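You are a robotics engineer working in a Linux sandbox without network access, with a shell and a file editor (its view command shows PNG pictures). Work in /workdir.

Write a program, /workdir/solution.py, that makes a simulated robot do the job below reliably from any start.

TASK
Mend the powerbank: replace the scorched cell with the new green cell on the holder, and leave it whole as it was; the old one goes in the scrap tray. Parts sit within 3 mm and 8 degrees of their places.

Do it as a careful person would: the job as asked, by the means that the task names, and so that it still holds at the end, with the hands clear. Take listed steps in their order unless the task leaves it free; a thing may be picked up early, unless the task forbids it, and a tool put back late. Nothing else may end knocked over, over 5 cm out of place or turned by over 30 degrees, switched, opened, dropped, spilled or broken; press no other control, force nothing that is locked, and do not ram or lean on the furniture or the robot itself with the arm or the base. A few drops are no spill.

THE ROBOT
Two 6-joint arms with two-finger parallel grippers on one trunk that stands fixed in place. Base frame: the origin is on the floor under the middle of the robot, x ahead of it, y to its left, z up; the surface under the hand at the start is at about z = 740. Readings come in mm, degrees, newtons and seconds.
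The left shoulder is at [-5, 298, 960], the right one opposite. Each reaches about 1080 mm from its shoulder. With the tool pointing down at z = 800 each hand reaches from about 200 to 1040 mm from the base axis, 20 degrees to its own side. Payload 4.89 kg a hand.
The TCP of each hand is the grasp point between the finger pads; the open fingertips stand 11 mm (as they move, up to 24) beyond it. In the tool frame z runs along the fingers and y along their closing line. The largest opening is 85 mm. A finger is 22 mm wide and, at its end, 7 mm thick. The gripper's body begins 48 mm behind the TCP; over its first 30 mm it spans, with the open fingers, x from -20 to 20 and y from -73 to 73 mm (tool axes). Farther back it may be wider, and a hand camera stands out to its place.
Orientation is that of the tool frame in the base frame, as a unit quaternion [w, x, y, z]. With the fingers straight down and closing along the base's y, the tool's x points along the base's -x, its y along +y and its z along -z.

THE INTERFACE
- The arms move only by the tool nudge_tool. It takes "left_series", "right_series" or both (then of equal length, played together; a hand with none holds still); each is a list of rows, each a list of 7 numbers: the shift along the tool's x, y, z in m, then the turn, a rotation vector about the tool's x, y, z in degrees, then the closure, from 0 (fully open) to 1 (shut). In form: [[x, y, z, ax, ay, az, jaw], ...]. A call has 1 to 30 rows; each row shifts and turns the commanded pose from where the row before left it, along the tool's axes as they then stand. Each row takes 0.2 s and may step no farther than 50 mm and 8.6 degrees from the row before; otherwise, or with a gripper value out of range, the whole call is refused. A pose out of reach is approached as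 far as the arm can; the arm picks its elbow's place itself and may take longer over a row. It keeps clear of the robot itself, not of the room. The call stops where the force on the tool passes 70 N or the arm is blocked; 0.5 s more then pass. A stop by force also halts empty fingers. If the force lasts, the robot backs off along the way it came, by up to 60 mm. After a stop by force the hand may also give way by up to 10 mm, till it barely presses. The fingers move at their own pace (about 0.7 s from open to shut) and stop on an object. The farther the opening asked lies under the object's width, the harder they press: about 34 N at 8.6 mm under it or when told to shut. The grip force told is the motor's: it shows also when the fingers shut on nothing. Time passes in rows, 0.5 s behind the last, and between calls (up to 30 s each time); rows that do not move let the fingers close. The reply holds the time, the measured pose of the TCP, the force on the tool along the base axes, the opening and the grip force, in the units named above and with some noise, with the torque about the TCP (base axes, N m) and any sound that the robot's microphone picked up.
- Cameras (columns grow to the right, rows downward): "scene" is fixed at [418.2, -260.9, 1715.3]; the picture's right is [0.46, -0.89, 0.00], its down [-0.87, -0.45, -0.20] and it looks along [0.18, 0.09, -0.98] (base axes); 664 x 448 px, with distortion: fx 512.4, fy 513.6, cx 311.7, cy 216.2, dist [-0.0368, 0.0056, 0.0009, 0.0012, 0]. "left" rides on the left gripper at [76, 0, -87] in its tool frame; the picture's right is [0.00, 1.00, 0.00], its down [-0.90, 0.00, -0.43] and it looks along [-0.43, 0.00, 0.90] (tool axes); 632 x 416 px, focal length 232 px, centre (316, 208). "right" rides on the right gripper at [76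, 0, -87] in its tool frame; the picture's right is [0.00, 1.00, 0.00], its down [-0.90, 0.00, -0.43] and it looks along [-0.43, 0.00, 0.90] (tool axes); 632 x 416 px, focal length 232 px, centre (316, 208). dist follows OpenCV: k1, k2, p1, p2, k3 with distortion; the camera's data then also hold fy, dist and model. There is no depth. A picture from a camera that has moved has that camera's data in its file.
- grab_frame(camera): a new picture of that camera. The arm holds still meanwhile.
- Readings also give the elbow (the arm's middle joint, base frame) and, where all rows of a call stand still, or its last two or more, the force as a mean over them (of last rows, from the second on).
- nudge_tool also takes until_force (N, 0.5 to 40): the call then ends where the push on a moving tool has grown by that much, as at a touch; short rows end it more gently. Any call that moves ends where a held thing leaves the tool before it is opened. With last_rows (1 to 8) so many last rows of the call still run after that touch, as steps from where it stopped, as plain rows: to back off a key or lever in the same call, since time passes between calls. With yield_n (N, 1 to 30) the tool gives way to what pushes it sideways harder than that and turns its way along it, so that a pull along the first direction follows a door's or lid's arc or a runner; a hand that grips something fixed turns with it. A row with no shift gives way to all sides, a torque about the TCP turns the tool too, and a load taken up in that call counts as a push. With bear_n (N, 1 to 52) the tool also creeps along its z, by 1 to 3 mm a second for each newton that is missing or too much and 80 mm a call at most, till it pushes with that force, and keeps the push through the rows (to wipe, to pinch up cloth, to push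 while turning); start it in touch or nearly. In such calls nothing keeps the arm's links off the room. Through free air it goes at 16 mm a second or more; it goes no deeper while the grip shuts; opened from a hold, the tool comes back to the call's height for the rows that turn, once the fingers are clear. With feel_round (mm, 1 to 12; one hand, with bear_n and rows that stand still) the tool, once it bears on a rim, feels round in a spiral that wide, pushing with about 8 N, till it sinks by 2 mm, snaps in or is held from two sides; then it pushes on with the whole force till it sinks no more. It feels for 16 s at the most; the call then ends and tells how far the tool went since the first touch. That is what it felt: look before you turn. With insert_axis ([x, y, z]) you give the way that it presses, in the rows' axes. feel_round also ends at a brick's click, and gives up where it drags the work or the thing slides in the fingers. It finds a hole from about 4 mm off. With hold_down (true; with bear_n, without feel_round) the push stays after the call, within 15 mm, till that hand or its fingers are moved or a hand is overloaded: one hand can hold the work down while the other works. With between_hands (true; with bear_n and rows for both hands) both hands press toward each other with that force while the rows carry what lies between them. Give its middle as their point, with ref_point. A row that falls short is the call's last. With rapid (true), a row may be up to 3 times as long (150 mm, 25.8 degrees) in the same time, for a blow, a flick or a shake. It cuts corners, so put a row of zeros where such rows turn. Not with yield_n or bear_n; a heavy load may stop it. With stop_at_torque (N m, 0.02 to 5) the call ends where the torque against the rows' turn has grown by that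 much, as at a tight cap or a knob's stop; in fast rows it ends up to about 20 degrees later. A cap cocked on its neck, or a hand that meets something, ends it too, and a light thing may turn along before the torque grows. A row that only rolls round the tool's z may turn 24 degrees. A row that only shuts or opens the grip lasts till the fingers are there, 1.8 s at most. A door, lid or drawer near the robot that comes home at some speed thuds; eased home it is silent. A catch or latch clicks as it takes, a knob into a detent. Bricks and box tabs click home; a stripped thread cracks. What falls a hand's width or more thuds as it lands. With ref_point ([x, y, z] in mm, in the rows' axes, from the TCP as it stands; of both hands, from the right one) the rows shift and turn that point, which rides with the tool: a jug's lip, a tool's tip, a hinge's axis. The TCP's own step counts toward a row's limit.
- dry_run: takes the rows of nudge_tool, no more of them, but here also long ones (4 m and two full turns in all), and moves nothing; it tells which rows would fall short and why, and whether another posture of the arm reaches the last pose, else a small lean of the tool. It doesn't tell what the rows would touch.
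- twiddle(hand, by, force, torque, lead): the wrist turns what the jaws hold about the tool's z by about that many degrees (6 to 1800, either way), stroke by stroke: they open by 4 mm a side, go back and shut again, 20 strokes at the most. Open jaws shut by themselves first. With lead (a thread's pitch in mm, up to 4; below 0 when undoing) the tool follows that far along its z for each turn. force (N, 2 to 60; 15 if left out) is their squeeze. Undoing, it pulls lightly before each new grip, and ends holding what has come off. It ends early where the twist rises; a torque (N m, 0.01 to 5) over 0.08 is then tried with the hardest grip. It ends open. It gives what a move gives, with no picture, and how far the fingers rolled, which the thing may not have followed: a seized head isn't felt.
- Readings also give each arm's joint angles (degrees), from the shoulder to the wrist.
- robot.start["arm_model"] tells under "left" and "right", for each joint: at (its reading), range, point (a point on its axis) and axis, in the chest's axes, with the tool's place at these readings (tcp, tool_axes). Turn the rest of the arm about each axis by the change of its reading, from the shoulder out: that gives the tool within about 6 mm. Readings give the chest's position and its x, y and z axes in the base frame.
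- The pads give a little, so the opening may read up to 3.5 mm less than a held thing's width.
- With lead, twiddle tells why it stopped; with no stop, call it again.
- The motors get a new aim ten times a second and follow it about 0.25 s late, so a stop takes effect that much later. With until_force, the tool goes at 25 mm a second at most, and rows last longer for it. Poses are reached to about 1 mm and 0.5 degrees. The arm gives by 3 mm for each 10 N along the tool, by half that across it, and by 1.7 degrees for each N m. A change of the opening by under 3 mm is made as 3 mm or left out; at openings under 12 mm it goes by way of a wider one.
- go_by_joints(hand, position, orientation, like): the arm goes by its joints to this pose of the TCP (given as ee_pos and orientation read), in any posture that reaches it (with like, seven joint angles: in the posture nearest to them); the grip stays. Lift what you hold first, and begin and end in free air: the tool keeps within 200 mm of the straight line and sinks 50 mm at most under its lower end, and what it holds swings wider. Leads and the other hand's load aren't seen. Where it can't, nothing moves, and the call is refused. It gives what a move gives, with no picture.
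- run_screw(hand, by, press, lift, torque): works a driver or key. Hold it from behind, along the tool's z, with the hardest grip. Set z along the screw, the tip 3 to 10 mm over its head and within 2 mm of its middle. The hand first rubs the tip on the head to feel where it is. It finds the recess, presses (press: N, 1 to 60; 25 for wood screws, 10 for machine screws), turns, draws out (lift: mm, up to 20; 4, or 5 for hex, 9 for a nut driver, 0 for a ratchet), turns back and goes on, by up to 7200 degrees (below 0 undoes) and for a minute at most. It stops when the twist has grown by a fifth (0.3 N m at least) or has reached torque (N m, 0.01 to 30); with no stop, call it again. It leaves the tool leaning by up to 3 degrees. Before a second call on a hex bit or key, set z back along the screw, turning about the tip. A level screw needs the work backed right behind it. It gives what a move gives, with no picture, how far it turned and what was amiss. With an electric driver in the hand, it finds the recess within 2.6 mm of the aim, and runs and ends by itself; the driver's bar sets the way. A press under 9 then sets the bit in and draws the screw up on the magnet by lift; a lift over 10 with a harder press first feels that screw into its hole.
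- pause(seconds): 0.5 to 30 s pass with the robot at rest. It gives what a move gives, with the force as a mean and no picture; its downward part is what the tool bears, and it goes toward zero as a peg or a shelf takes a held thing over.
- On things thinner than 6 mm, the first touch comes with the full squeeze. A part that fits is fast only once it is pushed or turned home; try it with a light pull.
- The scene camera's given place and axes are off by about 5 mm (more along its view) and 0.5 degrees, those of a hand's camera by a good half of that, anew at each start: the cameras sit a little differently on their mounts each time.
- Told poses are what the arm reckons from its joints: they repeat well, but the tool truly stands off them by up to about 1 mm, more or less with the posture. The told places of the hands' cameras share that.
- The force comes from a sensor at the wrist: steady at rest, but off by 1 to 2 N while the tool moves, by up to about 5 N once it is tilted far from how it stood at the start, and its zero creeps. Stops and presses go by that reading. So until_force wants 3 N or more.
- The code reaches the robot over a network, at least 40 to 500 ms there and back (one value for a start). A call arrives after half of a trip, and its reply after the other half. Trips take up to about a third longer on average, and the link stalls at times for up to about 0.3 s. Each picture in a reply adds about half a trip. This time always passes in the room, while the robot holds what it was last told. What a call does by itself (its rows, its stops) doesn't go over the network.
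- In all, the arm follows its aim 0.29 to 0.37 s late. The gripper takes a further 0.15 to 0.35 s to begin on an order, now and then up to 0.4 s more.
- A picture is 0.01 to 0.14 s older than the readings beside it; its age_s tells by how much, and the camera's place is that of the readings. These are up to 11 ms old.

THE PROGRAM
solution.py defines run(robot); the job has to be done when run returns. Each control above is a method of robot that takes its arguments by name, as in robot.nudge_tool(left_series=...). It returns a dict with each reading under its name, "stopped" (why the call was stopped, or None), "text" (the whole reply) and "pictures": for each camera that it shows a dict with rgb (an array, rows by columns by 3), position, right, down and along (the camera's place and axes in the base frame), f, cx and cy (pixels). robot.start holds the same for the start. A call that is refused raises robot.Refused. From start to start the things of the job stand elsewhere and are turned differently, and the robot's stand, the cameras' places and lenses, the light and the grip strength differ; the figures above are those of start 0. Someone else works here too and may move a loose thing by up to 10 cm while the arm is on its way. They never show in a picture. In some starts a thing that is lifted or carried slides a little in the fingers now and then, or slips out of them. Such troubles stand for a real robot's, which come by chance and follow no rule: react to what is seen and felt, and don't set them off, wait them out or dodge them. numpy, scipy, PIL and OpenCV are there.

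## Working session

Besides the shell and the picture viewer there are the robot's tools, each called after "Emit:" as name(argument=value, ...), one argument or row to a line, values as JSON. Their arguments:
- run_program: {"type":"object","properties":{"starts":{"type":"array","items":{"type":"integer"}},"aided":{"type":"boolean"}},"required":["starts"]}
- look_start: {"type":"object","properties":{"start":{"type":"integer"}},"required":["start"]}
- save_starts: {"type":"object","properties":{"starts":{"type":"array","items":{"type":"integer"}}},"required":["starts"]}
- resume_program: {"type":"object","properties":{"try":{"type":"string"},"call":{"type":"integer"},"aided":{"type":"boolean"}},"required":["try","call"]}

Start 0 reads:
t: 0.0
left_ee_pos: [560.5, 3.0, 1042.4]
left_orientation: [0.0, 0.0, 1.0, 0.0]
left_ft_force: [0.0, 0.0, 0.0]
left_ft_torque: [0.0, 0.0, 0.0]
left_gripper_width: 85.1
left_gripper_force: 0.0
left_joint angles: [27.9, 21.0, 0.0, 79.7, 100.7, 90.0, 28.0]
left_elbow: [191.1, 342.9, 1357.0]
right_ee_pos: [405.3, -387.4, 1031.2]
right_orientation: [0.0, -0.001, 1.0, -0.001]
right_ft_force: [0.0, 0.0, 0.0]
right_ft_torque: [0.0, 0.0, 0.0]
right_gripper_width: 85.1
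right_gripper_force: 0.0
right_joint angles: [-17.3, -22.7, 0.0, 124.3, 101.7, 90.1, -17.4]
right_elbow: [-94.0, -365.0, 1352.0]
chest position: [-0.0, -0.2, 960.0]
chest axes: [[1.0, 0.0004, 0.0], [-0.0004, 1.0, 0.0], [0.0, 0.0, 1.0]]
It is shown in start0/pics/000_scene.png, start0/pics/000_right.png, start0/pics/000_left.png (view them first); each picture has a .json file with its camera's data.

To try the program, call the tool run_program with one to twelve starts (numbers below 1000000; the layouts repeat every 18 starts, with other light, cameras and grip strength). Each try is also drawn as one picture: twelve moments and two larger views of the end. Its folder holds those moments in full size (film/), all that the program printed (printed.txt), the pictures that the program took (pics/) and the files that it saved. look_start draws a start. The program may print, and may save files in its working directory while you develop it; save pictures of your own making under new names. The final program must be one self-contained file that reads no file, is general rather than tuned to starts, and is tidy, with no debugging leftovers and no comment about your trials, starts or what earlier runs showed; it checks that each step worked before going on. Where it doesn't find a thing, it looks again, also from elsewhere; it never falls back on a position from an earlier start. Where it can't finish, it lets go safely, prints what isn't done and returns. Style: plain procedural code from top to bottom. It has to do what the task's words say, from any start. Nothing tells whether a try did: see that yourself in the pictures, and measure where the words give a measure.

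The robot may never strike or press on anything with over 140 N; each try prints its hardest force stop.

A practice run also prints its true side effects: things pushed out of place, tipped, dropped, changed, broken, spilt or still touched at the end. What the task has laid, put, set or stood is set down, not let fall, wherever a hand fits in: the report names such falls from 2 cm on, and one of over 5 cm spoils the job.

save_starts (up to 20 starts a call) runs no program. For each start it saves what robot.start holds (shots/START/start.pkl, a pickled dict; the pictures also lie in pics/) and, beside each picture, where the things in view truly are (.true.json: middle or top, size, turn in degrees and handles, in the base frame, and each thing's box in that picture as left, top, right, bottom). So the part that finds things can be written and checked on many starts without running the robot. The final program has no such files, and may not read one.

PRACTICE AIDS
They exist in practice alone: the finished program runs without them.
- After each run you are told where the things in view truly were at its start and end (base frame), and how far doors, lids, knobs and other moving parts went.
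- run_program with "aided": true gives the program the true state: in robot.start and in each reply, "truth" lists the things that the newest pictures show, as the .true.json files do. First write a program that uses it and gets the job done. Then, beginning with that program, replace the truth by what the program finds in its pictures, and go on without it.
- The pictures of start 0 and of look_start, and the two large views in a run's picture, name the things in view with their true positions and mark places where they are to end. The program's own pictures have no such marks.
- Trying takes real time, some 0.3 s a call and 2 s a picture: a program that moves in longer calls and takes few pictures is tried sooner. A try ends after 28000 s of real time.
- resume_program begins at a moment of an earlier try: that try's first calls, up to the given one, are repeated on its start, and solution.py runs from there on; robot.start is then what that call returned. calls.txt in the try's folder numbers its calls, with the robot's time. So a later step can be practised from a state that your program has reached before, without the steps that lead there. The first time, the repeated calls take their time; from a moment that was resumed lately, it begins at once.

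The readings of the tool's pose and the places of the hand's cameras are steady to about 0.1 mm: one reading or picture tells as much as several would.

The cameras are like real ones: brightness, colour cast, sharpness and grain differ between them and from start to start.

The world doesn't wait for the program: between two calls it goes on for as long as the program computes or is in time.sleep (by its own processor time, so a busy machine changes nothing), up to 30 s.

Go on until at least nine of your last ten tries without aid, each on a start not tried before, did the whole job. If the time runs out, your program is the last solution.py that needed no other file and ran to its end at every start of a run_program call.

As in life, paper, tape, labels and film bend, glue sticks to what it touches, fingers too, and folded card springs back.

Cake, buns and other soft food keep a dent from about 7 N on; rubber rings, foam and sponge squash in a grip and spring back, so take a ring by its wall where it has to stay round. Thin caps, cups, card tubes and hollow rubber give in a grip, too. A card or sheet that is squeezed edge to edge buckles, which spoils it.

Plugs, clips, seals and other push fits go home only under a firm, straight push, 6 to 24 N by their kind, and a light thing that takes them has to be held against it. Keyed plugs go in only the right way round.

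```bash
cd /workdir && ls -laR . | head -50 && for f in start0/pics/*.json; do echo $f; cat $f; echo; done; nproc; python3 -c "import cv2, numpy, scipy; print(cv2.__version__, numpy.__version__, scipy.__version__)"
```

```text
.:
total 16
drwxr-xr-x  4 agent agent 4096 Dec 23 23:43 .
drwxr-xr-x 22 root  root  4096 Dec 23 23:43 ..
drwxr-xr-x  2 agent agent 4096 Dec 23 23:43 pics
drwxr-xr-x  3 agent agent 4096 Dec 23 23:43 start0

./pics:
total 8
drwxr-xr-x 2 agent agent 4096 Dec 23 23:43 .
drwxr-xr-x 4 agent agent 4096 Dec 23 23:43 ..

./start0:
total 12
drwxr-xr-x 3 agent agent 4096 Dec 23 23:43 .
drwxr-xr-x 4 agent agent 4096 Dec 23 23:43 ..
drwxr-xr-x 2 agent agent 4096 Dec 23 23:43 pics

./start0/pics:
total 1188
drwxr-xr-x 2 agent agent   4096 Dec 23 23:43 .
drwxr-xr-x 3 agent agent   4096 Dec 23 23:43 ..
-rw-r--r-- 1 agent agent    190 Jan  1  1970 000_left.json
-rw-r--r-- 1 agent agent 419187 Jan  1  1970 000_left.png
-rw-r--r-- 1 agent agent    196 Jan  1  1970 000_right.json
-rw-r--r-- 1 agent agent 362500 Jan  1  1970 000_right.png
-rw-r--r-- 1 agent agent    272 Jan  1  1970 000_scene.json
-rw-r--r-- 1 agent agent 405665 Jan  1  1970 000_scene.png
start0/pics/000_left.json
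{"position": [483.9, 2.5, 1129.0], "right": [-0.0011, 1.0, -0.0026], "down": [0.903, 0.002, 0.4297], "along": [0.4297, -0.0018, -0.903], "f": 232.2, "cx": 316.0, "cy": 208.0, "age_s": 0.043}
start0/pics/000_right.json
{"position": [328.9, -386.9, 1117.2], "right": [-0.0012, 1.0, -0.0031], "down": [0.9031, 0.0023, 0.4295], "along": [0.4295, -0.0023, -0.9031], "f": 232.2, "cx": 316.0, "cy": 208.0, "age_s": 0.047}
start0/pics/000_scene.json
{"position": [418.2, -260.9, 1715.3], "right": [0.4563, -0.8898, 0.0], "down": [-0.872, -0.4471, -0.1992], "along": [0.1772, 0.0909, -0.98], "f": 512.4, "cx": 311.7, "cy": 216.2, "fy": 513.6, "dist": [-0.0368, 0.0056, 0.0009, 0.0012, 0], "model": "radial", "age_s": 0.043}
2
4.12.0 2.3.5 1.16.1
```

View /workdir/start0/pics/000_scene.png

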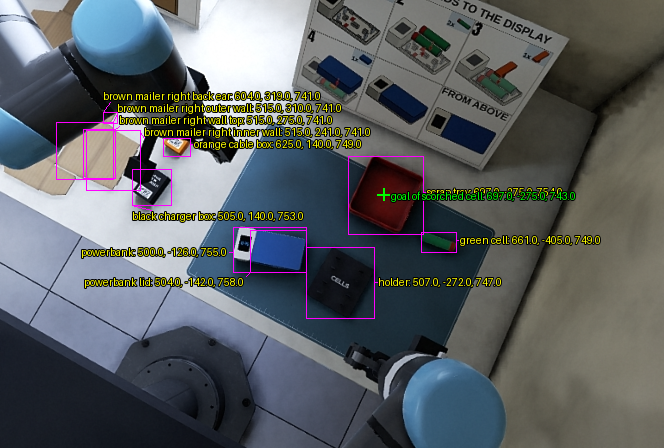

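View /workdir/start0/pics/000_right.png

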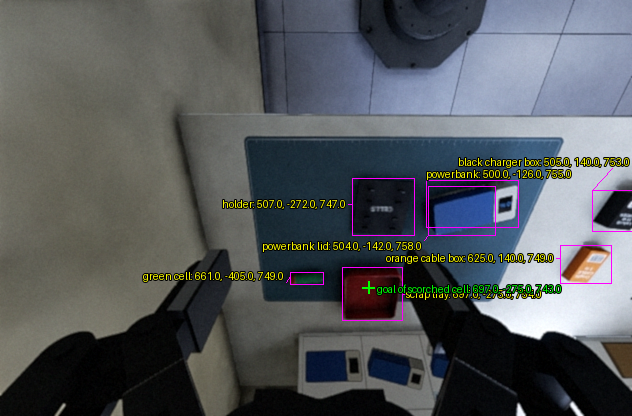

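View /workdir/start0/pics/000_left.png

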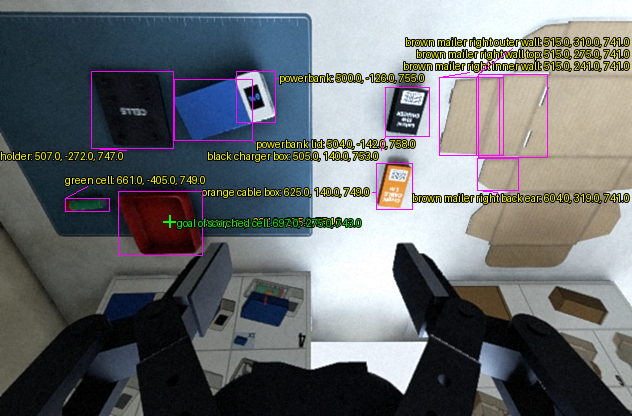

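Emit:
save_starts(
  starts=[0,1,2,3,4,5,6,7,8,9,10,11,12,13,14,15,16,17],
)

```text
shots/0: start.pkl, pics/000_scene.true.json, pics/000_right.true.json, pics/000_left.true.json
shots/1: start.pkl, pics/000_scene.true.json, pics/000_right.true.json, pics/000_left.true.json
shots/2: start.pkl, pics/000_scene.true.json, pics/000_right.true.json, pics/000_left.true.json
shots/3: start.pkl, pics/000_scene.true.json, pics/000_right.true.json, pics/000_left.true.json
shots/4: start.pkl, pics/000_scene.true.json, pics/000_right.true.json, pics/000_left.true.json
shots/5: start.pkl, pics/000_scene.true.json, pics/000_right.true.json, pics/000_left.true.json
shots/6: start.pkl, pics/000_scene.true.json, pics/000_right.true.json, pics/000_left.true.json
shots/7: start.pkl, pics/000_scene.true.json, pics/000_right.true.json, pics/000_left.true.json
shots/8: start.pkl, pics/000_scene.true.json, pics/000_right.true.json, pics/000_left.true.json
shots/9: start.pkl, pics/000_scene.true.json, pics/000_right.true.json, pics/000_left.true.json
shots/10: start.pkl, pics/000_scene.true.json, pics/000_right.true.json, pics/000_left.true.json
shots/11: start.pkl, pics/000_scene.true.json, pics/000_right.true.json, pics/000_left.true.json
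shots/12: start.pkl, pics/000_scene.true.json, pics/000_right.true.json, pics/000_left.true.json
shots/13: start.pkl, pics/000_scene.true.json, pics/000_right.true.json, pics/000_left.true.json
shots/14: start.pkl, pics/000_scene.true.json, pics/000_right.true.json, pics/000_left.true.json
shots/15: start.pkl, pics/000_scene.true.json, pics/000_right.true.json, pics/000_left.true.json
shots/16: start.pkl, pics/000_scene.true.json, pics/000_right.true.json, pics/000_left.true.json
shots/17: start.pkl, pics/000_scene.true.json, pics/000_right.true.json, pics/000_left.true.json
```

```bash
cd /workdir && ls -la shots/0 shots/0/pics pics; cat shots/0/pics/000_scene.true.json; echo; python3 -c "
import pickle
s=pickle.load(open('shots/0/start.pkl','rb'))
for k,v in s.items():
    if k=='pictures':
        for c,p in v.items(): print(c,{a:(b if a!='rgb' else b.shape) for a,b in p.items()})
    else: print(k,v)
"
```

```text
pics:
total 8
drwxr-xr-x 2 agent agent 4096 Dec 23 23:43 .
drwxr-xr-x 5 agent agent 4096 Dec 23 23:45 ..

shots/0:
total 2432
drwxr-xr-x  3 agent agent    4096 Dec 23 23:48 .
drwxr-xr-x 20 agent agent    4096 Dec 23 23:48 ..
drwxr-xr-x  2 agent agent    4096 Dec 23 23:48 pics
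-rw-r--r--  1 agent agent 2474669 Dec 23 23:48 start.pkl

shots/0/pics:
total 1204
drwxr-xr-x 2 agent agent   4096 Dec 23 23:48 .
drwxr-xr-x 3 agent agent   4096 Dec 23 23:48 ..
-rw-r--r-- 1 agent agent    190 Jan  1  1970 000_left.json
-rw-r--r-- 1 agent agent 423905 Jan  1  1970 000_left.png
-rw-r--r-- 1 agent agent   2257 Jan  1  1970 000_left.true.json
-rw-r--r-- 1 agent agent    196 Jan  1  1970 000_right.json
-rw-r--r-- 1 agent agent 371697 Jan  1  1970 000_right.png
-rw-r--r-- 1 agent agent   2150 Jan  1  1970 000_right.true.json
-rw-r--r-- 1 agent agent    272 Jan  1  1970 000_scene.json
-rw-r--r-- 1 agent agent 397968 Jan  1  1970 000_scene.png
-rw-r--r-- 1 agent agent   2263 Jan  1  1970 000_scene.true.json
{"time_s": 0.0, "things": [{"name": "powerbank", "centre": [500.0, -126.0, 755.0], "size": [128.0, 60.0, 30.0], "yaw": -74.0, "tilt": 0, "foot_top_z": [740.0, 770.0], "box": [233, 227, 306, 272]}, {"name": "green cell", "centre": [661.0, -405.0, 749.0], "size": [65.0, 18.0, 18.0], "yaw": 96.0, "tilt": 0, "foot_top_z": [740.0, 758.0], "box": [421, 232, 456, 252]}, {"name": "powerbank lid", "centre": [504.0, -142.0, 758.0], "size": [94.0, 60.0, 24.0], "yaw": -74.0, "tilt": 0, "foot_top_z": [746.0, 770.0], "box": [250, 230, 306, 272]}, {"name": "scrap tray", "top": [697.0, -275.0, 743.0], "size": [108.0, 98.0], "yaw": -178.0}, {"name": "black charger box", "centre": [505.0, 140.0, 753.0], "size": [42.0, 62.0, 26.0], "yaw": -96.0, "tilt": 0, "foot_top_z": [740.0, 766.0], "box": [132, 169, 171, 205]}, {"name": "holder", "centre": [507.0, -272.0, 747.0], "size": [92.0, 104.0, 15.0], "yaw": -93.0, "tilt": 0, "foot_top_z": [740.0, 755.0], "box": [306, 247, 374, 318]}, {"name": "orange cable box", "centre": [625.0, 140.0, 749.0], "size": [40.0, 75.0, 18.0], "yaw": -96.0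, "tilt": 0, "foot_top_z": [740.0, 758.0], "box": [163, 138, 190, 156]}, {"name": "brown mailer right inner wall", "centre": [515.0, 241.0, 741.0], "handles": [[515.0, 218.0, 741.0]], "moves": "turns", "axis": [-1.0, 0.0, 0.0], "pivot": [515.0, 272.0, 741.0], "now": 0.0, "shut_open": [90.0, 0.0], "box": [86, 130, 140, 190]}, {"name": "brown mailer right wall top", "centre": [515.0, 275.0, 741.0], "moves": "turns", "axis": [-1.0, 0.0, 0.0], "pivot": [515.0, 279.0, 741.0], "now": 0.0, "shut_open": [90.0, 0.0], "box": [83, 129, 115, 178]}, {"name": "scrap tray", "centre": [697.0, -275.0, 754.0], "size": [120.0, 110.0, 28.0], "yaw": 2.0, "tilt": 0, "foot_top_z": [740.0, 768.0], "box": [348, 156, 423, 234]}, {"name": "brown mailer right outer wall", "centre": [515.0, 310.0, 741.0], "moves": "turns", "axis": [-1.0, 0.0, 0.0], "pivot": [515.0, 342.0, 741.0], "now": -0.0, "shut_open": [90.0, 0.0], "box": [56, 122, 113, 179]}, {"name": "brown mailer right back ear", "centre": [604.0, 319.0, 741.0], "handles": [[600.0, 298.0, 741.0]], "moves": "turns", "axis": [-1.0, 0.0, 0.0], "pivot": [606.0, 345.0, 741.0], "now": -0.0, "shut_open": [90.0, 0.0], "box": [103, 112, 117, 123]}]}
stopped None
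text t: 0.0
left_ee_pos: [560.5, 3.0, 1042.4]
left_orientation: [0.0, 0.0, 1.0, 0.0]
left_ft_force: [0.0, 0.0, 0.0]
left_ft_torque: [0.0, 0.0, 0.0]
left_gripper_width: 85.1
left_gripper_force: 0.0
left_joint angles: [27.9, 21.0, 0.0, 79.7, 100.7, 90.0, 28.0]
left_elbow: [191.1, 342.9, 1357.0]
right_ee_pos: [405.3, -387.4, 1031.2]
right_orientation: [0.0, -0.001, 1.0, -0.001]
right_ft_force: [0.0, 0.0, 0.0]
right_ft_torque: [0.0, 0.0, 0.0]
right_gripper_width: 85.1
right_gripper_force: 0.0
right_joint angles: [-17.3, -22.7, 0.0, 124.3, 101.7, 90.1, -17.4]
right_elbow: [-94.0, -365.0, 1352.0]
chest position: [-0.0, -0.2, 960.0]
chest axes: [[1.0, 0.0004, 0.0], [-0.0004, 1.0, 0.0], [0.0, 0.0, 1.0]]
t 0.0
left_ee_pos [560.5, 3.0, 1042.4]
left_orientation [0.0, 0.0, 1.0, 0.0]
left_ft_force [0.0, 0.0, 0.0]
left_ft_torque [0.0, 0.0, 0.0]
left_gripper_width 85.1
left_gripper_force 0.0
left_joint angles [27.9, 21.0, 0.0, 79.7, 100.7, 90.0, 28.0]
left_elbow [191.1, 342.9, 1357.0]
right_ee_pos [405.3, -387.4, 1031.2]
right_orientation [0.0, -0.001, 1.0, -0.001]
right_ft_force [0.0, 0.0, 0.0]
right_ft_torque [0.0, 0.0, 0.0]
right_gripper_width 85.1
right_gripper_force 0.0
right_joint angles [-17.3, -22.7, 0.0, 124.3, 101.7, 90.1, -17.4]
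right_elbow [-94.0, -365.0, 1352.0]
chest position [-0.0, -0.2, 960.0]
chest axes [[1.0, 0.0004, 0.0], [-0.0004, 1.0, 0.0], [0.0, 0.0, 1.0]]
scene {'position': array([ 418.2, -260.9, 1715.3]), 'right': array([ 0.4563, -0.8898,  0.    ]), 'down': array([-0.872 , -0.4471, -0.1992]), 'along': array([ 0.1772,  0.0909, -0.98  ]), 'f': 512.4, 'cx': 311.7, 'cy': 216.2, 'fy': 513.6, 'dist': array([-0.0368,  0.0056,  0.0009,  0.0012,  0.    ]), 'model': 'radial', 'age_s': 0.043, 'rgb': (448, 664, 3)}
right {'position': array([ 328.9, -386.9, 1117.2]), 'right': array([-0.0012,  1.    , -0.0031]), 'down': array([0.9031, 0.0023, 0.4295]), 'along': array([ 0.4295, -0.0023, -0.9031]), 'f': 232.2, 'cx': 316.0, 'cy': 208.0, 'age_s': 0.047, 'rgb': (416, 632, 3)}
left {'position': array([ 483.9,    2.5, 1129. ]), 'right': array([-0.0011,  1.    , -0.0026]), 'down': array([0.903 , 0.002 , 0.4297]), 'along': array([ 0.4297, -0.0018, -0.903 ]), 'f': 232.2, 'cx': 316.0, 'cy': 208.0, 'age_s': 0.043, 'rgb': (416, 632, 3)}
arm_model {'left': {'at': [27.93, 20.98, 0.0, 79.7, 100.72, 89.98, 27.96], 'range': [[-170.0, 170.0], [-95.0, 112.0], [0.0, 0.0], [2.0, 164.0], [-66.0, 273.0], [-170.0, 170.0], [-175.0, 175.0]], 'point': [[60.0, 420.0, 0.0], [-4.6, 298.1, 0.0], [-4.6, 298.1, 0.0], [191.2, 342.5, 396.8], [531.5, 162.1, 324.2], [472.0, 49.9, 324.2], [560.4, 3.0, 224.2]], 'axis': [[0.0, 0.0, -1.0], [0.4685, 0.8835, 0.0], [0.0, 0.0, 0.0], [0.4685, 0.8835, 0.0], [-0.4685, -0.8835, 0.0], [0.8835, -0.4685, 0.0007], [-0.0005, 0.0006, 1.0]], 'slides': [False, False, False, False, False, False, False], 'tcp': [560.5, 2.9, 82.2], 'tool_axes': [[-1.0, -0.0004, -0.0005], [-0.0004, 1.0, -0.0006], [0.0005, -0.0006, -1.0]]}, 'right': {'at': [-17.31, -22.72, 0.0, 124.33, 101.65, 90.07, -17.35], 'range': [[-170.0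, 170.0], [-95.0, 112.0], [0.0, 0.0], [2.0, 164.0], [-66.0, 273.0], [-170.0, 170.0], [-175.0, 175.0]], 'point': [[60.0, -420.0, 0.0], [101.1, -288.3, 0.0], [101.1, -288.3, 0.0], [-94.6, -364.5, 392.0], [272.0, -478.7, 313.1], [309.8, -357.5, 313.1], [405.3, -387.4, 213.2]], 'axis': [[0.0, 0.0, 1.0], [0.2976, 0.9547, 0.0], [0.0, 0.0, 0.0], [0.2976, 0.9547, 0.0], [-0.2976, -0.9547, 0.0], [-0.9547, 0.2976, -0.0007], [0.0003, -0.0013, -1.0]], 'slides': [False, False, False, False, False, False, False], 'tcp': [405.3, -387.6, 71.1], 'tool_axes': [[-1.0, -0.0007, -0.0003], [-0.0007, 1.0, -0.0013], [0.0003, -0.0013, -1.0]]}}
```

```bash
cd /workdir && mkdir -p view && cat > summ.py <<'E'
import json,pickle,sys,glob
import numpy as np
from PIL import Image
for s in range(18):
    st=pickle.load(open(f'shots/{s}/start.pkl','rb'))
    th={}
    for c in ['scene','left','right']:
        for t in json.load(open(f'shots/{s}/pics/000_{c}.true.json'))['things']:
            if 'centre' in t: th[t['name']]=t
    print(s,'L',st['left_ee_pos'],st['left_orientation'],'R',st['right_ee_pos'],st['right_orientation'],'cam',st['pictures']['scene']['position'],st['pictures']['scene']['rgb'].shape,st['chest position'])
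    for n,t in sorted(th.items()):
        if 'mailer' in n: continue
        print('    ',n,t['centre'],t.get('size'),t.get('yaw'),t.get('tilt'),t.get('foot_top_z'))
for k in range(3):
    ims=[Image.open(f'shots/{s}/pics/000_scene.png').convert('RGB') for s in range(6*k,6*k+6)]
    W=Image.new('RGB',(664*3,448*2))
    for i,im in enumerate(ims): W.paste(im,(664*(i%3),448*(i//3)))
    W.save(f'view/scenes{k}.png')
E
python3 summ.py
```

```text
0 L [560.5, 3.0, 1042.4] [0.0, 0.0, 1.0, 0.0] R [405.3, -387.4, 1031.2] [0.0, -0.001, 1.0, -0.001] cam [ 418.2 -260.9 1715.3] (448, 664, 3) [-0.0, -0.2, 960.0]
     black charger box [505.0, 140.0, 753.0] [42.0, 62.0, 26.0] -96.0 0 [740.0, 766.0]
     green cell [661.0, -405.0, 749.0] [65.0, 18.0, 18.0] 96.0 0 [740.0, 758.0]
     holder [507.0, -272.0, 747.0] [92.0, 104.0, 15.0] -93.0 0 [740.0, 755.0]
     orange cable box [625.0, 140.0, 749.0] [40.0, 75.0, 18.0] -96.0 0 [740.0, 758.0]
     powerbank [500.0, -126.0, 755.0] [128.0, 60.0, 30.0] -74.0 0 [740.0, 770.0]
     powerbank lid [504.0, -142.0, 758.0] [94.0, 60.0, 24.0] -74.0 0 [746.0, 770.0]
     scrap tray [697.0, -275.0, 754.0] [120.0, 110.0, 28.0] 2.0 0 [740.0, 768.0]
1 L [645.4, 231.7, 1075.3] [0.0, 0.0, 1.0, 0.0] R [619.1, -402.1, 1062.2] [-0.001, 0.0, 1.0, 0.001] cam [ 508.9 -126.1 1752.9] (448, 664, 3) [-0.1, -0.0, 959.9]
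     black charger box [655.0, 140.0, 753.0] [42.0, 62.0, 26.0] -96.0 0 [740.0, 766.0]
     green cell [630.0, -196.0, 749.0] [65.0, 18.0, 18.0] 11.0 0 [740.0, 758.0]
     holder [638.0, -381.0, 747.0] [92.0, 104.0, 15.0] -78.0 0 [740.0, 755.0]
     orange cable box [775.0, 140.0, 749.0] [40.0, 75.0, 18.0] -96.0 0 [740.0, 758.0]
     powerbank [697.0, -29.0, 755.0] [128.0, 60.0, 30.0] -77.0 0 [740.0, 770.0]
     powerbank lid [700.0, -46.0, 758.0] [94.0, 60.0, 24.0] -77.0 0 [746.0, 770.0]
2 L [560.5, 21.8, 1013.8] [-0.001, -0.001, 1.0, 0.0] R [424.8, -439.7, 1054.5] [0.0, 0.001, 1.0, 0.0] cam [ -43.6  595.4 1356.9] (448, 664, 3) [-0.1, -0.0, 960.2]
     black charger box [605.0, 90.0, 753.0] [42.0, 62.0, 26.0] -96.0 0 [740.0, 766.0]
     green cell [652.0, -273.0, 749.0] [65.0, 18.0, 18.0] 91.0 0 [740.0, 758.0]
     holder [551.0, -386.0, 747.0] [92.0, 104.0, 15.0] -97.0 0 [740.0, 755.0]
     orange cable box [725.0, 90.0, 749.0] [40.0, 75.0, 18.0] -96.0 0 [740.0, 758.0]
     powerbank [734.0, -213.0, 755.0] [128.0, 60.0, 30.0] -75.0 0 [740.0, 770.0]
     powerbank lid [738.0, -229.0, 758.0] [94.0, 60.0, 24.0] -75.0 0 [746.0, 770.0]
     scrap tray [732.0, -429.0, 754.0] [120.0, 110.0, 28.0] -89.0 0 [740.0, 768.0]
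3 L [644.5, 53.2, 983.4] [0.0, -0.001, 1.0, 0.0] R [515.6, -421.4, 988.0] [-0.001, -0.002, 1.0, 0.001] cam [ 380.8  -83.9 1675.9] (448, 664, 3) [-0.0, 0.0, 959.9]
     black charger box [555.0, 40.0, 753.0] [42.0, 62.0, 26.0] -96.0 0 [740.0, 766.0]
     green cell [509.0, -304.0, 749.0] [65.0, 18.0, 18.0] -107.0 0 [740.0, 758.0]
     holder [501.0, -424.0, 747.0] [92.0, 104.0, 15.0] -118.0 0 [740.0, 755.0]
     orange cable box [675.0, 40.0, 749.0] [40.0, 75.0, 18.0] -96.0 0 [740.0, 758.0]
     powerbank [608.0, -210.0, 755.0] [128.0, 60.0, 30.0] -91.0 0 [740.0, 770.0]
     powerbank lid [608.0, -227.0, 758.0] [94.0, 60.0, 24.0] -91.0 0 [746.0, 770.0]
     scrap tray [679.0, -388.0, 754.0] [120.0, 110.0, 28.0] -94.0 0 [740.0, 768.0]
4 L [556.9, 62.2, 1026.2] [0.0, 0.0, 1.0, 0.0] R [443.8, -342.7, 1036.4] [0.001, -0.001, 1.0, 0.0] cam [ 568.7 -232.7 1693.1] (448, 664, 3) [0.1, 0.0, 959.9]
     black charger box [655.0, 140.0, 753.0] [42.0, 62.0, 26.0] -96.0 0 [740.0, 766.0]
     green cell [625.0, -452.0, 749.0] [65.0, 18.0, 18.0] -79.0 0 [740.0, 758.0]
     holder [611.0, -277.0, 747.0] [92.0, 104.0, 15.0] -85.0 0 [740.0, 755.0]
     orange cable box [775.0, 140.0, 749.0] [40.0, 75.0, 18.0] -96.0 0 [740.0, 758.0]
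     powerbank [788.0, -145.0, 755.0] [128.0, 60.0, 30.0] -128.0 0 [740.0, 770.0]
     powerbank lid [777.0, -158.0, 758.0] [94.0, 60.0, 24.0] -128.0 0 [746.0, 770.0]
5 L [560.4, 6.5, 1012.6] [0.0, -0.001, 1.0, 0.0] R [403.1, -389.4, 1036.9] [0.0, -0.001, 1.0, 0.0] cam [ 346.8  489.  1322. ] (448, 664, 3) [-0.1, -0.1, 960.2]
     black charger box [555.0, 140.0, 753.0] [42.0, 62.0, 26.0] -96.0 0 [740.0, 766.0]
     green cell [455.0, -339.0, 749.0] [65.0, 18.0, 18.0] -91.0 0 [740.0, 758.0]
     holder [641.0, -371.0, 747.0] [92.0, 104.0, 15.0] -60.0 0 [740.0, 755.0]
     orange cable box [675.0, 140.0, 749.0] [40.0, 75.0, 18.0] -96.0 0 [740.0, 758.0]
     powerbank [536.0, -155.0, 755.0] [128.0, 60.0, 30.0] -76.0 0 [740.0, 770.0]
     powerbank lid [540.0, -172.0, 758.0] [94.0, 60.0, 24.0] -76.0 0 [746.0, 770.0]
     scrap tray [716.0, -111.0, 754.0] [120.0, 110.0, 28.0] 137.0 0 [740.0, 768.0]
6 L [591.4, 69.5, 1046.5] [0.0, 0.0, 1.0, 0.0] R [563.5, -422.9, 991.3] [-0.001, -0.001, 1.0, 0.001] cam [ 544.2 -355.5 1633.2] (448, 664, 3) [-0.0, -0.0, 960.1]
     black charger box [705.0, 140.0, 753.0] [42.0, 62.0, 26.0] -96.0 0 [740.0, 766.0]
     green cell [635.0, -294.0, 749.0] [65.0, 18.0, 18.0] 102.0 0 [740.0, 758.0]
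     holder [803.0, -429.0, 747.0] [92.0, 104.0, 15.0] -86.0 0 [740.0, 755.0]
     orange cable box [825.0, 140.0, 749.0] [40.0, 75.0, 18.0] -96.0 0 [740.0, 758.0]
     powerbank [774.0, -103.0, 755.0] [128.0, 60.0, 30.0] -71.0 0 [740.0, 770.0]
     powerbank lid [779.0, -119.0, 758.0] [94.0, 60.0, 24.0] -71.0 0 [746.0, 770.0]
     scrap tray [843.0, -276.0, 754.0] [120.0, 110.0, 28.0] -167.0 0 [740.0, 768.0]
7 L [643.2, 66.6, 995.2] [0.0, 0.0, 1.0, 0.0] R [576.4, -428.6, 1024.9] [0.0, 0.0, 1.0, 0.0] cam [ 223.7  212.1 1551.7] (448, 664, 3) [0.0, 0.0, 960.0]
     black charger box [505.0, 140.0, 753.0] [42.0, 62.0, 26.0] -96.0 0 [740.0, 766.0]
     green cell [417.0, -186.0, 749.0] [65.0, 18.0, 18.0] -98.0 0 [740.0, 758.0]
     holder [473.0, -365.0, 747.0] [92.0, 104.0, 15.0] -72.0 0 [740.0, 755.0]
     orange cable box [625.0, 140.0, 749.0] [40.0, 75.0, 18.0] -96.0 0 [740.0, 758.0]
     powerbank [576.0, -111.0, 755.0] [128.0, 60.0, 30.0] -157.0 0 [740.0, 770.0]
     powerbank leaflet [852.0, -181.0, 873.0] [420.0, 193.0, 265.0] -87.0 0 [740.0, 1005.0]
     powerbank lid [560.0, -118.0, 758.0] [94.0, 60.0, 24.0] -157.0 0 [746.0, 770.0]
     scrap tray [663.0, -376.0, 754.0] [120.0, 110.0, 28.0] -81.0 0 [740.0, 768.0]
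8 L [550.5, 107.5, 1011.6] [0.001, 0.0, 1.0, -0.001] R [544.8, -414.8, 1039.9] [0.0, 0.0, 1.0, 0.0] cam [ 440.9 -263.4 1666.4] (448, 664, 3) [-0.2, 0.1, 960.1]
     black charger box [655.0, 90.0, 753.0] [42.0, 62.0, 26.0] -96.0 0 [740.0, 766.0]
     green cell [624.0, -153.0, 749.0] [65.0, 18.0, 18.0] -81.0 0 [740.0, 758.0]
     holder [596.0, -401.0, 747.0] [92.0, 104.0, 15.0] -67.0 0 [740.0, 755.0]
     orange cable box [775.0, 90.0, 749.0] [40.0, 75.0, 18.0] -96.0 0 [740.0, 758.0]
     powerbank [804.0, -224.0, 755.0] [128.0, 60.0, 30.0] -117.0 0 [740.0, 770.0]
     powerbank lid [796.0, -239.0, 758.0] [94.0, 60.0, 24.0] -117.0 0 [746.0, 770.0]
     scrap tray [789.0, -406.0, 754.0] [120.0, 110.0, 28.0] -103.0 0 [740.0, 768.0]
9 L [554.2, 84.7, 1070.6] [0.0, 0.0, 1.0, 0.0] R [616.7, -433.2, 984.1] [0.0, 0.002, 1.0, 0.001] cam [ 597.8  445.  1429.9] (448, 664, 3) [-0.4, -0.0, 960.0]
     black charger box [605.0, 140.0, 753.0] [42.0, 62.0, 26.0] -96.0 0 [740.0, 766.0]
     green cell [747.0, -172.0, 749.0] [65.0, 18.0, 18.0] 15.0 0 [740.0, 758.0]
     holder [584.0, -366.0, 747.0] [92.0, 104.0, 15.0] -111.0 0 [740.0, 755.0]
     orange cable box [725.0, 140.0, 749.0] [40.0, 75.0, 18.0] -96.0 0 [740.0, 758.0]
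     powerbank [604.0, -125.0, 755.0] [128.0, 60.0, 30.0] -91.0 0 [740.0, 770.0]
     powerbank lid [604.0, -142.0, 758.0] [94.0, 60.0, 24.0] -91.0 0 [746.0, 770.0]
     scrap tray [763.0, -364.0, 754.0] [120.0, 110.0, 28.0] -91.0 0 [740.0, 768.0]
10 L [575.7, 166.0, 992.9] [0.0, 0.0, 1.0, 0.0] R [692.6, -306.5, 983.4] [0.0, 0.0, 1.0, 0.0] cam [ 621.6  454.4 1456.4] (448, 664, 3) [-0.1, 0.0, 960.0]
     black charger box [705.0, 140.0, 753.0] [42.0, 62.0, 26.0] -96.0 0 [740.0, 766.0]
     green cell [637.0, -313.0, 749.0] [65.0, 18.0, 18.0] -156.0 64 [737.0, 761.0]
     holder [725.0, -398.0, 747.0] [92.0, 104.0, 15.0] -103.0 0 [740.0, 755.0]
     orange cable box [825.0, 140.0, 749.0] [40.0, 75.0, 18.0] -96.0 0 [740.0, 758.0]
     powerbank [837.0, -12.0, 755.0] [128.0, 60.0, 30.0] -27.0 0 [740.0, 770.0]
     powerbank leaflet [1091.0, -211.0, 873.0] [420.0, 193.0, 265.0] -104.0 0 [740.0, 1005.0]
     powerbank lid [852.0, -20.0, 758.0] [94.0, 60.0, 24.0] -27.0 0 [746.0, 770.0]
     scrap tray [755.0, -179.0, 754.0] [120.0, 110.0, 28.0] -83.0 0 [740.0, 768.0]
11 L [632.1, 97.9, 1019.5] [0.001, 0.0, 1.0, 0.0] R [567.3, -320.7, 1086.5] [0.0, -0.001, 1.0, 0.0] cam [ 484.4 -138.4 1719.4] (448, 664, 3) [0.1, 0.0, 959.9]
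     black charger box [605.0, 140.0, 753.0] [42.0, 62.0, 26.0] -96.0 0 [740.0, 766.0]
     green cell [599.0, -300.0, 752.0] [65.0, 18.0, 18.0] 166.0 6 [740.0, 765.0]
     holder [639.0, -350.0, 747.0] [92.0, 104.0, 15.0] -56.0 0 [740.0, 755.0]
     orange cable box [725.0, 140.0, 749.0] [40.0, 75.0, 18.0] -96.0 0 [740.0, 758.0]
     powerbank [756.0, -106.0, 755.0] [128.0, 60.0, 30.0] -75.0 0 [740.0, 770.0]
     powerbank lid [761.0, -122.0, 758.0] [94.0, 60.0, 24.0] -75.0 0 [746.0, 770.0]
     scrap tray [606.0, -194.0, 754.0] [120.0, 110.0, 28.0] 77.0 0 [740.0, 768.0]
12 L [559.3, 42.2, 1092.3] [0.001, 0.0, 1.0, 0.0] R [453.6, -329.5, 1026.3] [0.0, 0.0, 1.0, 0.0] cam [ 450.4  440.7 1374.6] (448, 664, 3) [-0.0, 0.0, 959.9]
     black charger box [655.0, 140.0, 753.0] [42.0, 62.0, 26.0] -96.0 0 [740.0, 766.0]
     green cell [656.0, -388.0, 749.0] [65.0, 18.0, 18.0] -163.0 0 [740.0, 758.0]
     holder [641.0, -289.0, 747.0] [92.0, 104.0, 15.0] -86.0 0 [740.0, 755.0]
     orange cable box [775.0, 140.0, 749.0] [40.0, 75.0, 18.0] -96.0 0 [740.0, 758.0]
     powerbank [651.0, -98.0, 755.0] [128.0, 60.0, 30.0] -154.0 0 [740.0, 770.0]
     powerbank lid [635.0, -105.0, 758.0] [94.0, 60.0, 24.0] -154.0 0 [746.0, 770.0]
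     scrap tray [771.0, -301.0, 754.0] [120.0, 110.0, 28.0] 89.0 0 [740.0, 768.0]
13 L [549.4, 110.4, 1050.4] [0.0, 0.0, 1.0, 0.0] R [469.7, -305.9, 1022.4] [0.001, 0.001, 1.0, 0.0] cam [ 226.9  -96.1 2022.8] (448, 664, 3) [0.1, -0.1, 960.1]
     black charger box [655.0, 140.0, 753.0] [42.0, 62.0, 26.0] -96.0 0 [740.0, 766.0]
     green cell [730.0, -280.0, 749.0] [65.0, 18.0, 18.0] -91.0 0 [740.0, 758.0]
     holder [624.0, -381.0, 747.0] [92.0, 104.0, 15.0] -57.0 0 [740.0, 755.0]
     orange cable box [775.0, 140.0, 749.0] [40.0, 75.0, 18.0] -96.0 0 [740.0, 758.0]
     powerbank [799.0, -95.0, 755.0] [128.0, 60.0, 30.0] -111.0 0 [740.0, 770.0]
     powerbank lid [793.0, -111.0, 758.0] [94.0, 60.0, 24.0] -111.0 0 [746.0, 770.0]
     scrap tray [626.0, -118.0, 754.0] [120.0, 110.0, 28.0] -119.0 0 [740.0, 768.0]
14 L [641.2, 82.9, 1004.4] [0.0, 0.0, 1.0, 0.0] R [532.5, -426.5, 1069.7] [0.0, 0.0, 1.0, 0.0] cam [ 282.3 -199.5 1702.3] (448, 664, 3) [-0.0, -0.1, 960.0]
     black charger box [605.0, 140.0, 753.0] [42.0, 62.0, 26.0] -96.0 0 [740.0, 766.0]
     green cell [547.0, -286.0, 749.0] [65.0, 18.0, 18.0] 58.0 91 [740.0, 758.0]
     holder [662.0, -342.0, 747.0] [92.0, 104.0, 15.0] -84.0 0 [740.0, 755.0]
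     orange cable box [725.0, 140.0, 749.0] [40.0, 75.0, 18.0] -96.0 0 [740.0, 758.0]
     powerbank [591.0, -86.0, 755.0] [128.0, 60.0, 30.0] -128.0 0 [740.0, 770.0]
     powerbank lid [580.0, -99.0, 758.0] [94.0, 60.0, 24.0] -128.0 0 [746.0, 770.0]
     scrap tray [771.0, -132.0, 754.0] [120.0, 110.0, 28.0] -164.0 0 [740.0, 768.0]
15 L [553.1, 90.3, 1042.6] [0.0, 0.0, 1.0, -0.001] R [559.1, -434.8, 1037.0] [0.002, -0.002, 1.0, -0.002] cam [ -50.8  146.8 1336.6] (448, 664, 3) [-0.0, 0.0, 960.1]
     black charger box [405.0, 140.0, 753.0] [42.0, 62.0, 26.0] -96.0 0 [740.0, 766.0]
     green cell [434.0, -43.0, 749.0] [65.0, 18.0, 18.0] 61.0 0 [740.0, 758.0]
     holder [365.0, -234.0, 747.0] [92.0, 104.0, 15.0] -123.0 0 [740.0, 755.0]
     orange cable box [525.0, 140.0, 749.0] [40.0, 75.0, 18.0] -96.0 0 [740.0, 758.0]
     powerbank [534.0, -103.0, 755.0] [128.0, 60.0, 30.0] -114.0 0 [740.0, 770.0]
     powerbank leaflet [780.0, -180.0, 873.0] [420.0, 193.0, 265.0] -77.0 0 [740.0, 1005.0]
     powerbank lid [527.0, -118.0, 758.0] [94.0, 60.0, 24.0] -114.0 0 [746.0, 770.0]
     scrap tray [535.0, -256.0, 754.0] [120.0, 110.0, 28.0] -90.0 0 [740.0, 768.0]
16 L [560.1, 28.6, 1078.4] [0.0, -0.001, 1.0, 0.0] R [604.0, -518.4, 1035.4] [0.002, 0.001, 1.0, -0.001] cam [ 357.   -88.5 1689.5] (448, 664, 3) [0.3, 0.1, 960.0]
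     black charger box [555.0, 40.0, 753.0] [42.0, 62.0, 26.0] -96.0 0 [740.0, 766.0]
     green cell [715.0, -414.0, 749.0] [65.0, 18.0, 18.0] -144.0 0 [740.0, 758.0]
     holder [488.0, -428.0, 747.0] [92.0, 104.0, 15.0] -108.0 0 [740.0, 755.0]
     orange cable box [675.0, 40.0, 749.0] [40.0, 75.0, 18.0] -96.0 0 [740.0, 758.0]
     powerbank [710.0, -166.0, 755.0] [128.0, 60.0, 30.0] -109.0 0 [740.0, 770.0]
     powerbank leaflet [874.0, -295.0, 873.0] [420.0, 193.0, 265.0] -90.0 0 [740.0, 1005.0]
     powerbank lid [704.0, -182.0, 758.0] [94.0, 60.0, 24.0] -109.0 0 [746.0, 770.0]
     scrap tray [513.0, -226.0, 754.0] [120.0, 110.0, 28.0] -31.0 0 [740.0, 768.0]
17 L [658.2, 55.9, 1012.6] [-0.001, 0.0, 1.0, 0.001] R [498.1, -370.4, 1018.7] [0.0, -0.001, 1.0, 0.0] cam [ 205.3  130.2 1628.1] (448, 664, 3) [-0.1, 0.1, 960.1]
     black charger box [605.0, 140.0, 753.0] [42.0, 62.0, 26.0] -96.0 0 [740.0, 766.0]
     green cell [615.0, -446.0, 749.0] [65.0, 18.0, 18.0] -145.0 0 [740.0, 758.0]
     holder [534.0, -317.0, 747.0] [92.0, 104.0, 15.0] -94.0 0 [740.0, 755.0]
     orange cable box [725.0, 140.0, 749.0] [40.0, 75.0, 18.0] -96.0 0 [740.0, 758.0]
     powerbank [551.0, -159.0, 755.0] [128.0, 60.0, 30.0] -79.0 0 [740.0, 770.0]
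     powerbank lid [554.0, -175.0, 758.0] [94.0, 60.0, 24.0] -79.0 0 [746.0, 770.0]
     scrap tray [725.0, -200.0, 754.0] [120.0, 110.0, 28.0] -19.0 0 [740.0, 768.0]
```

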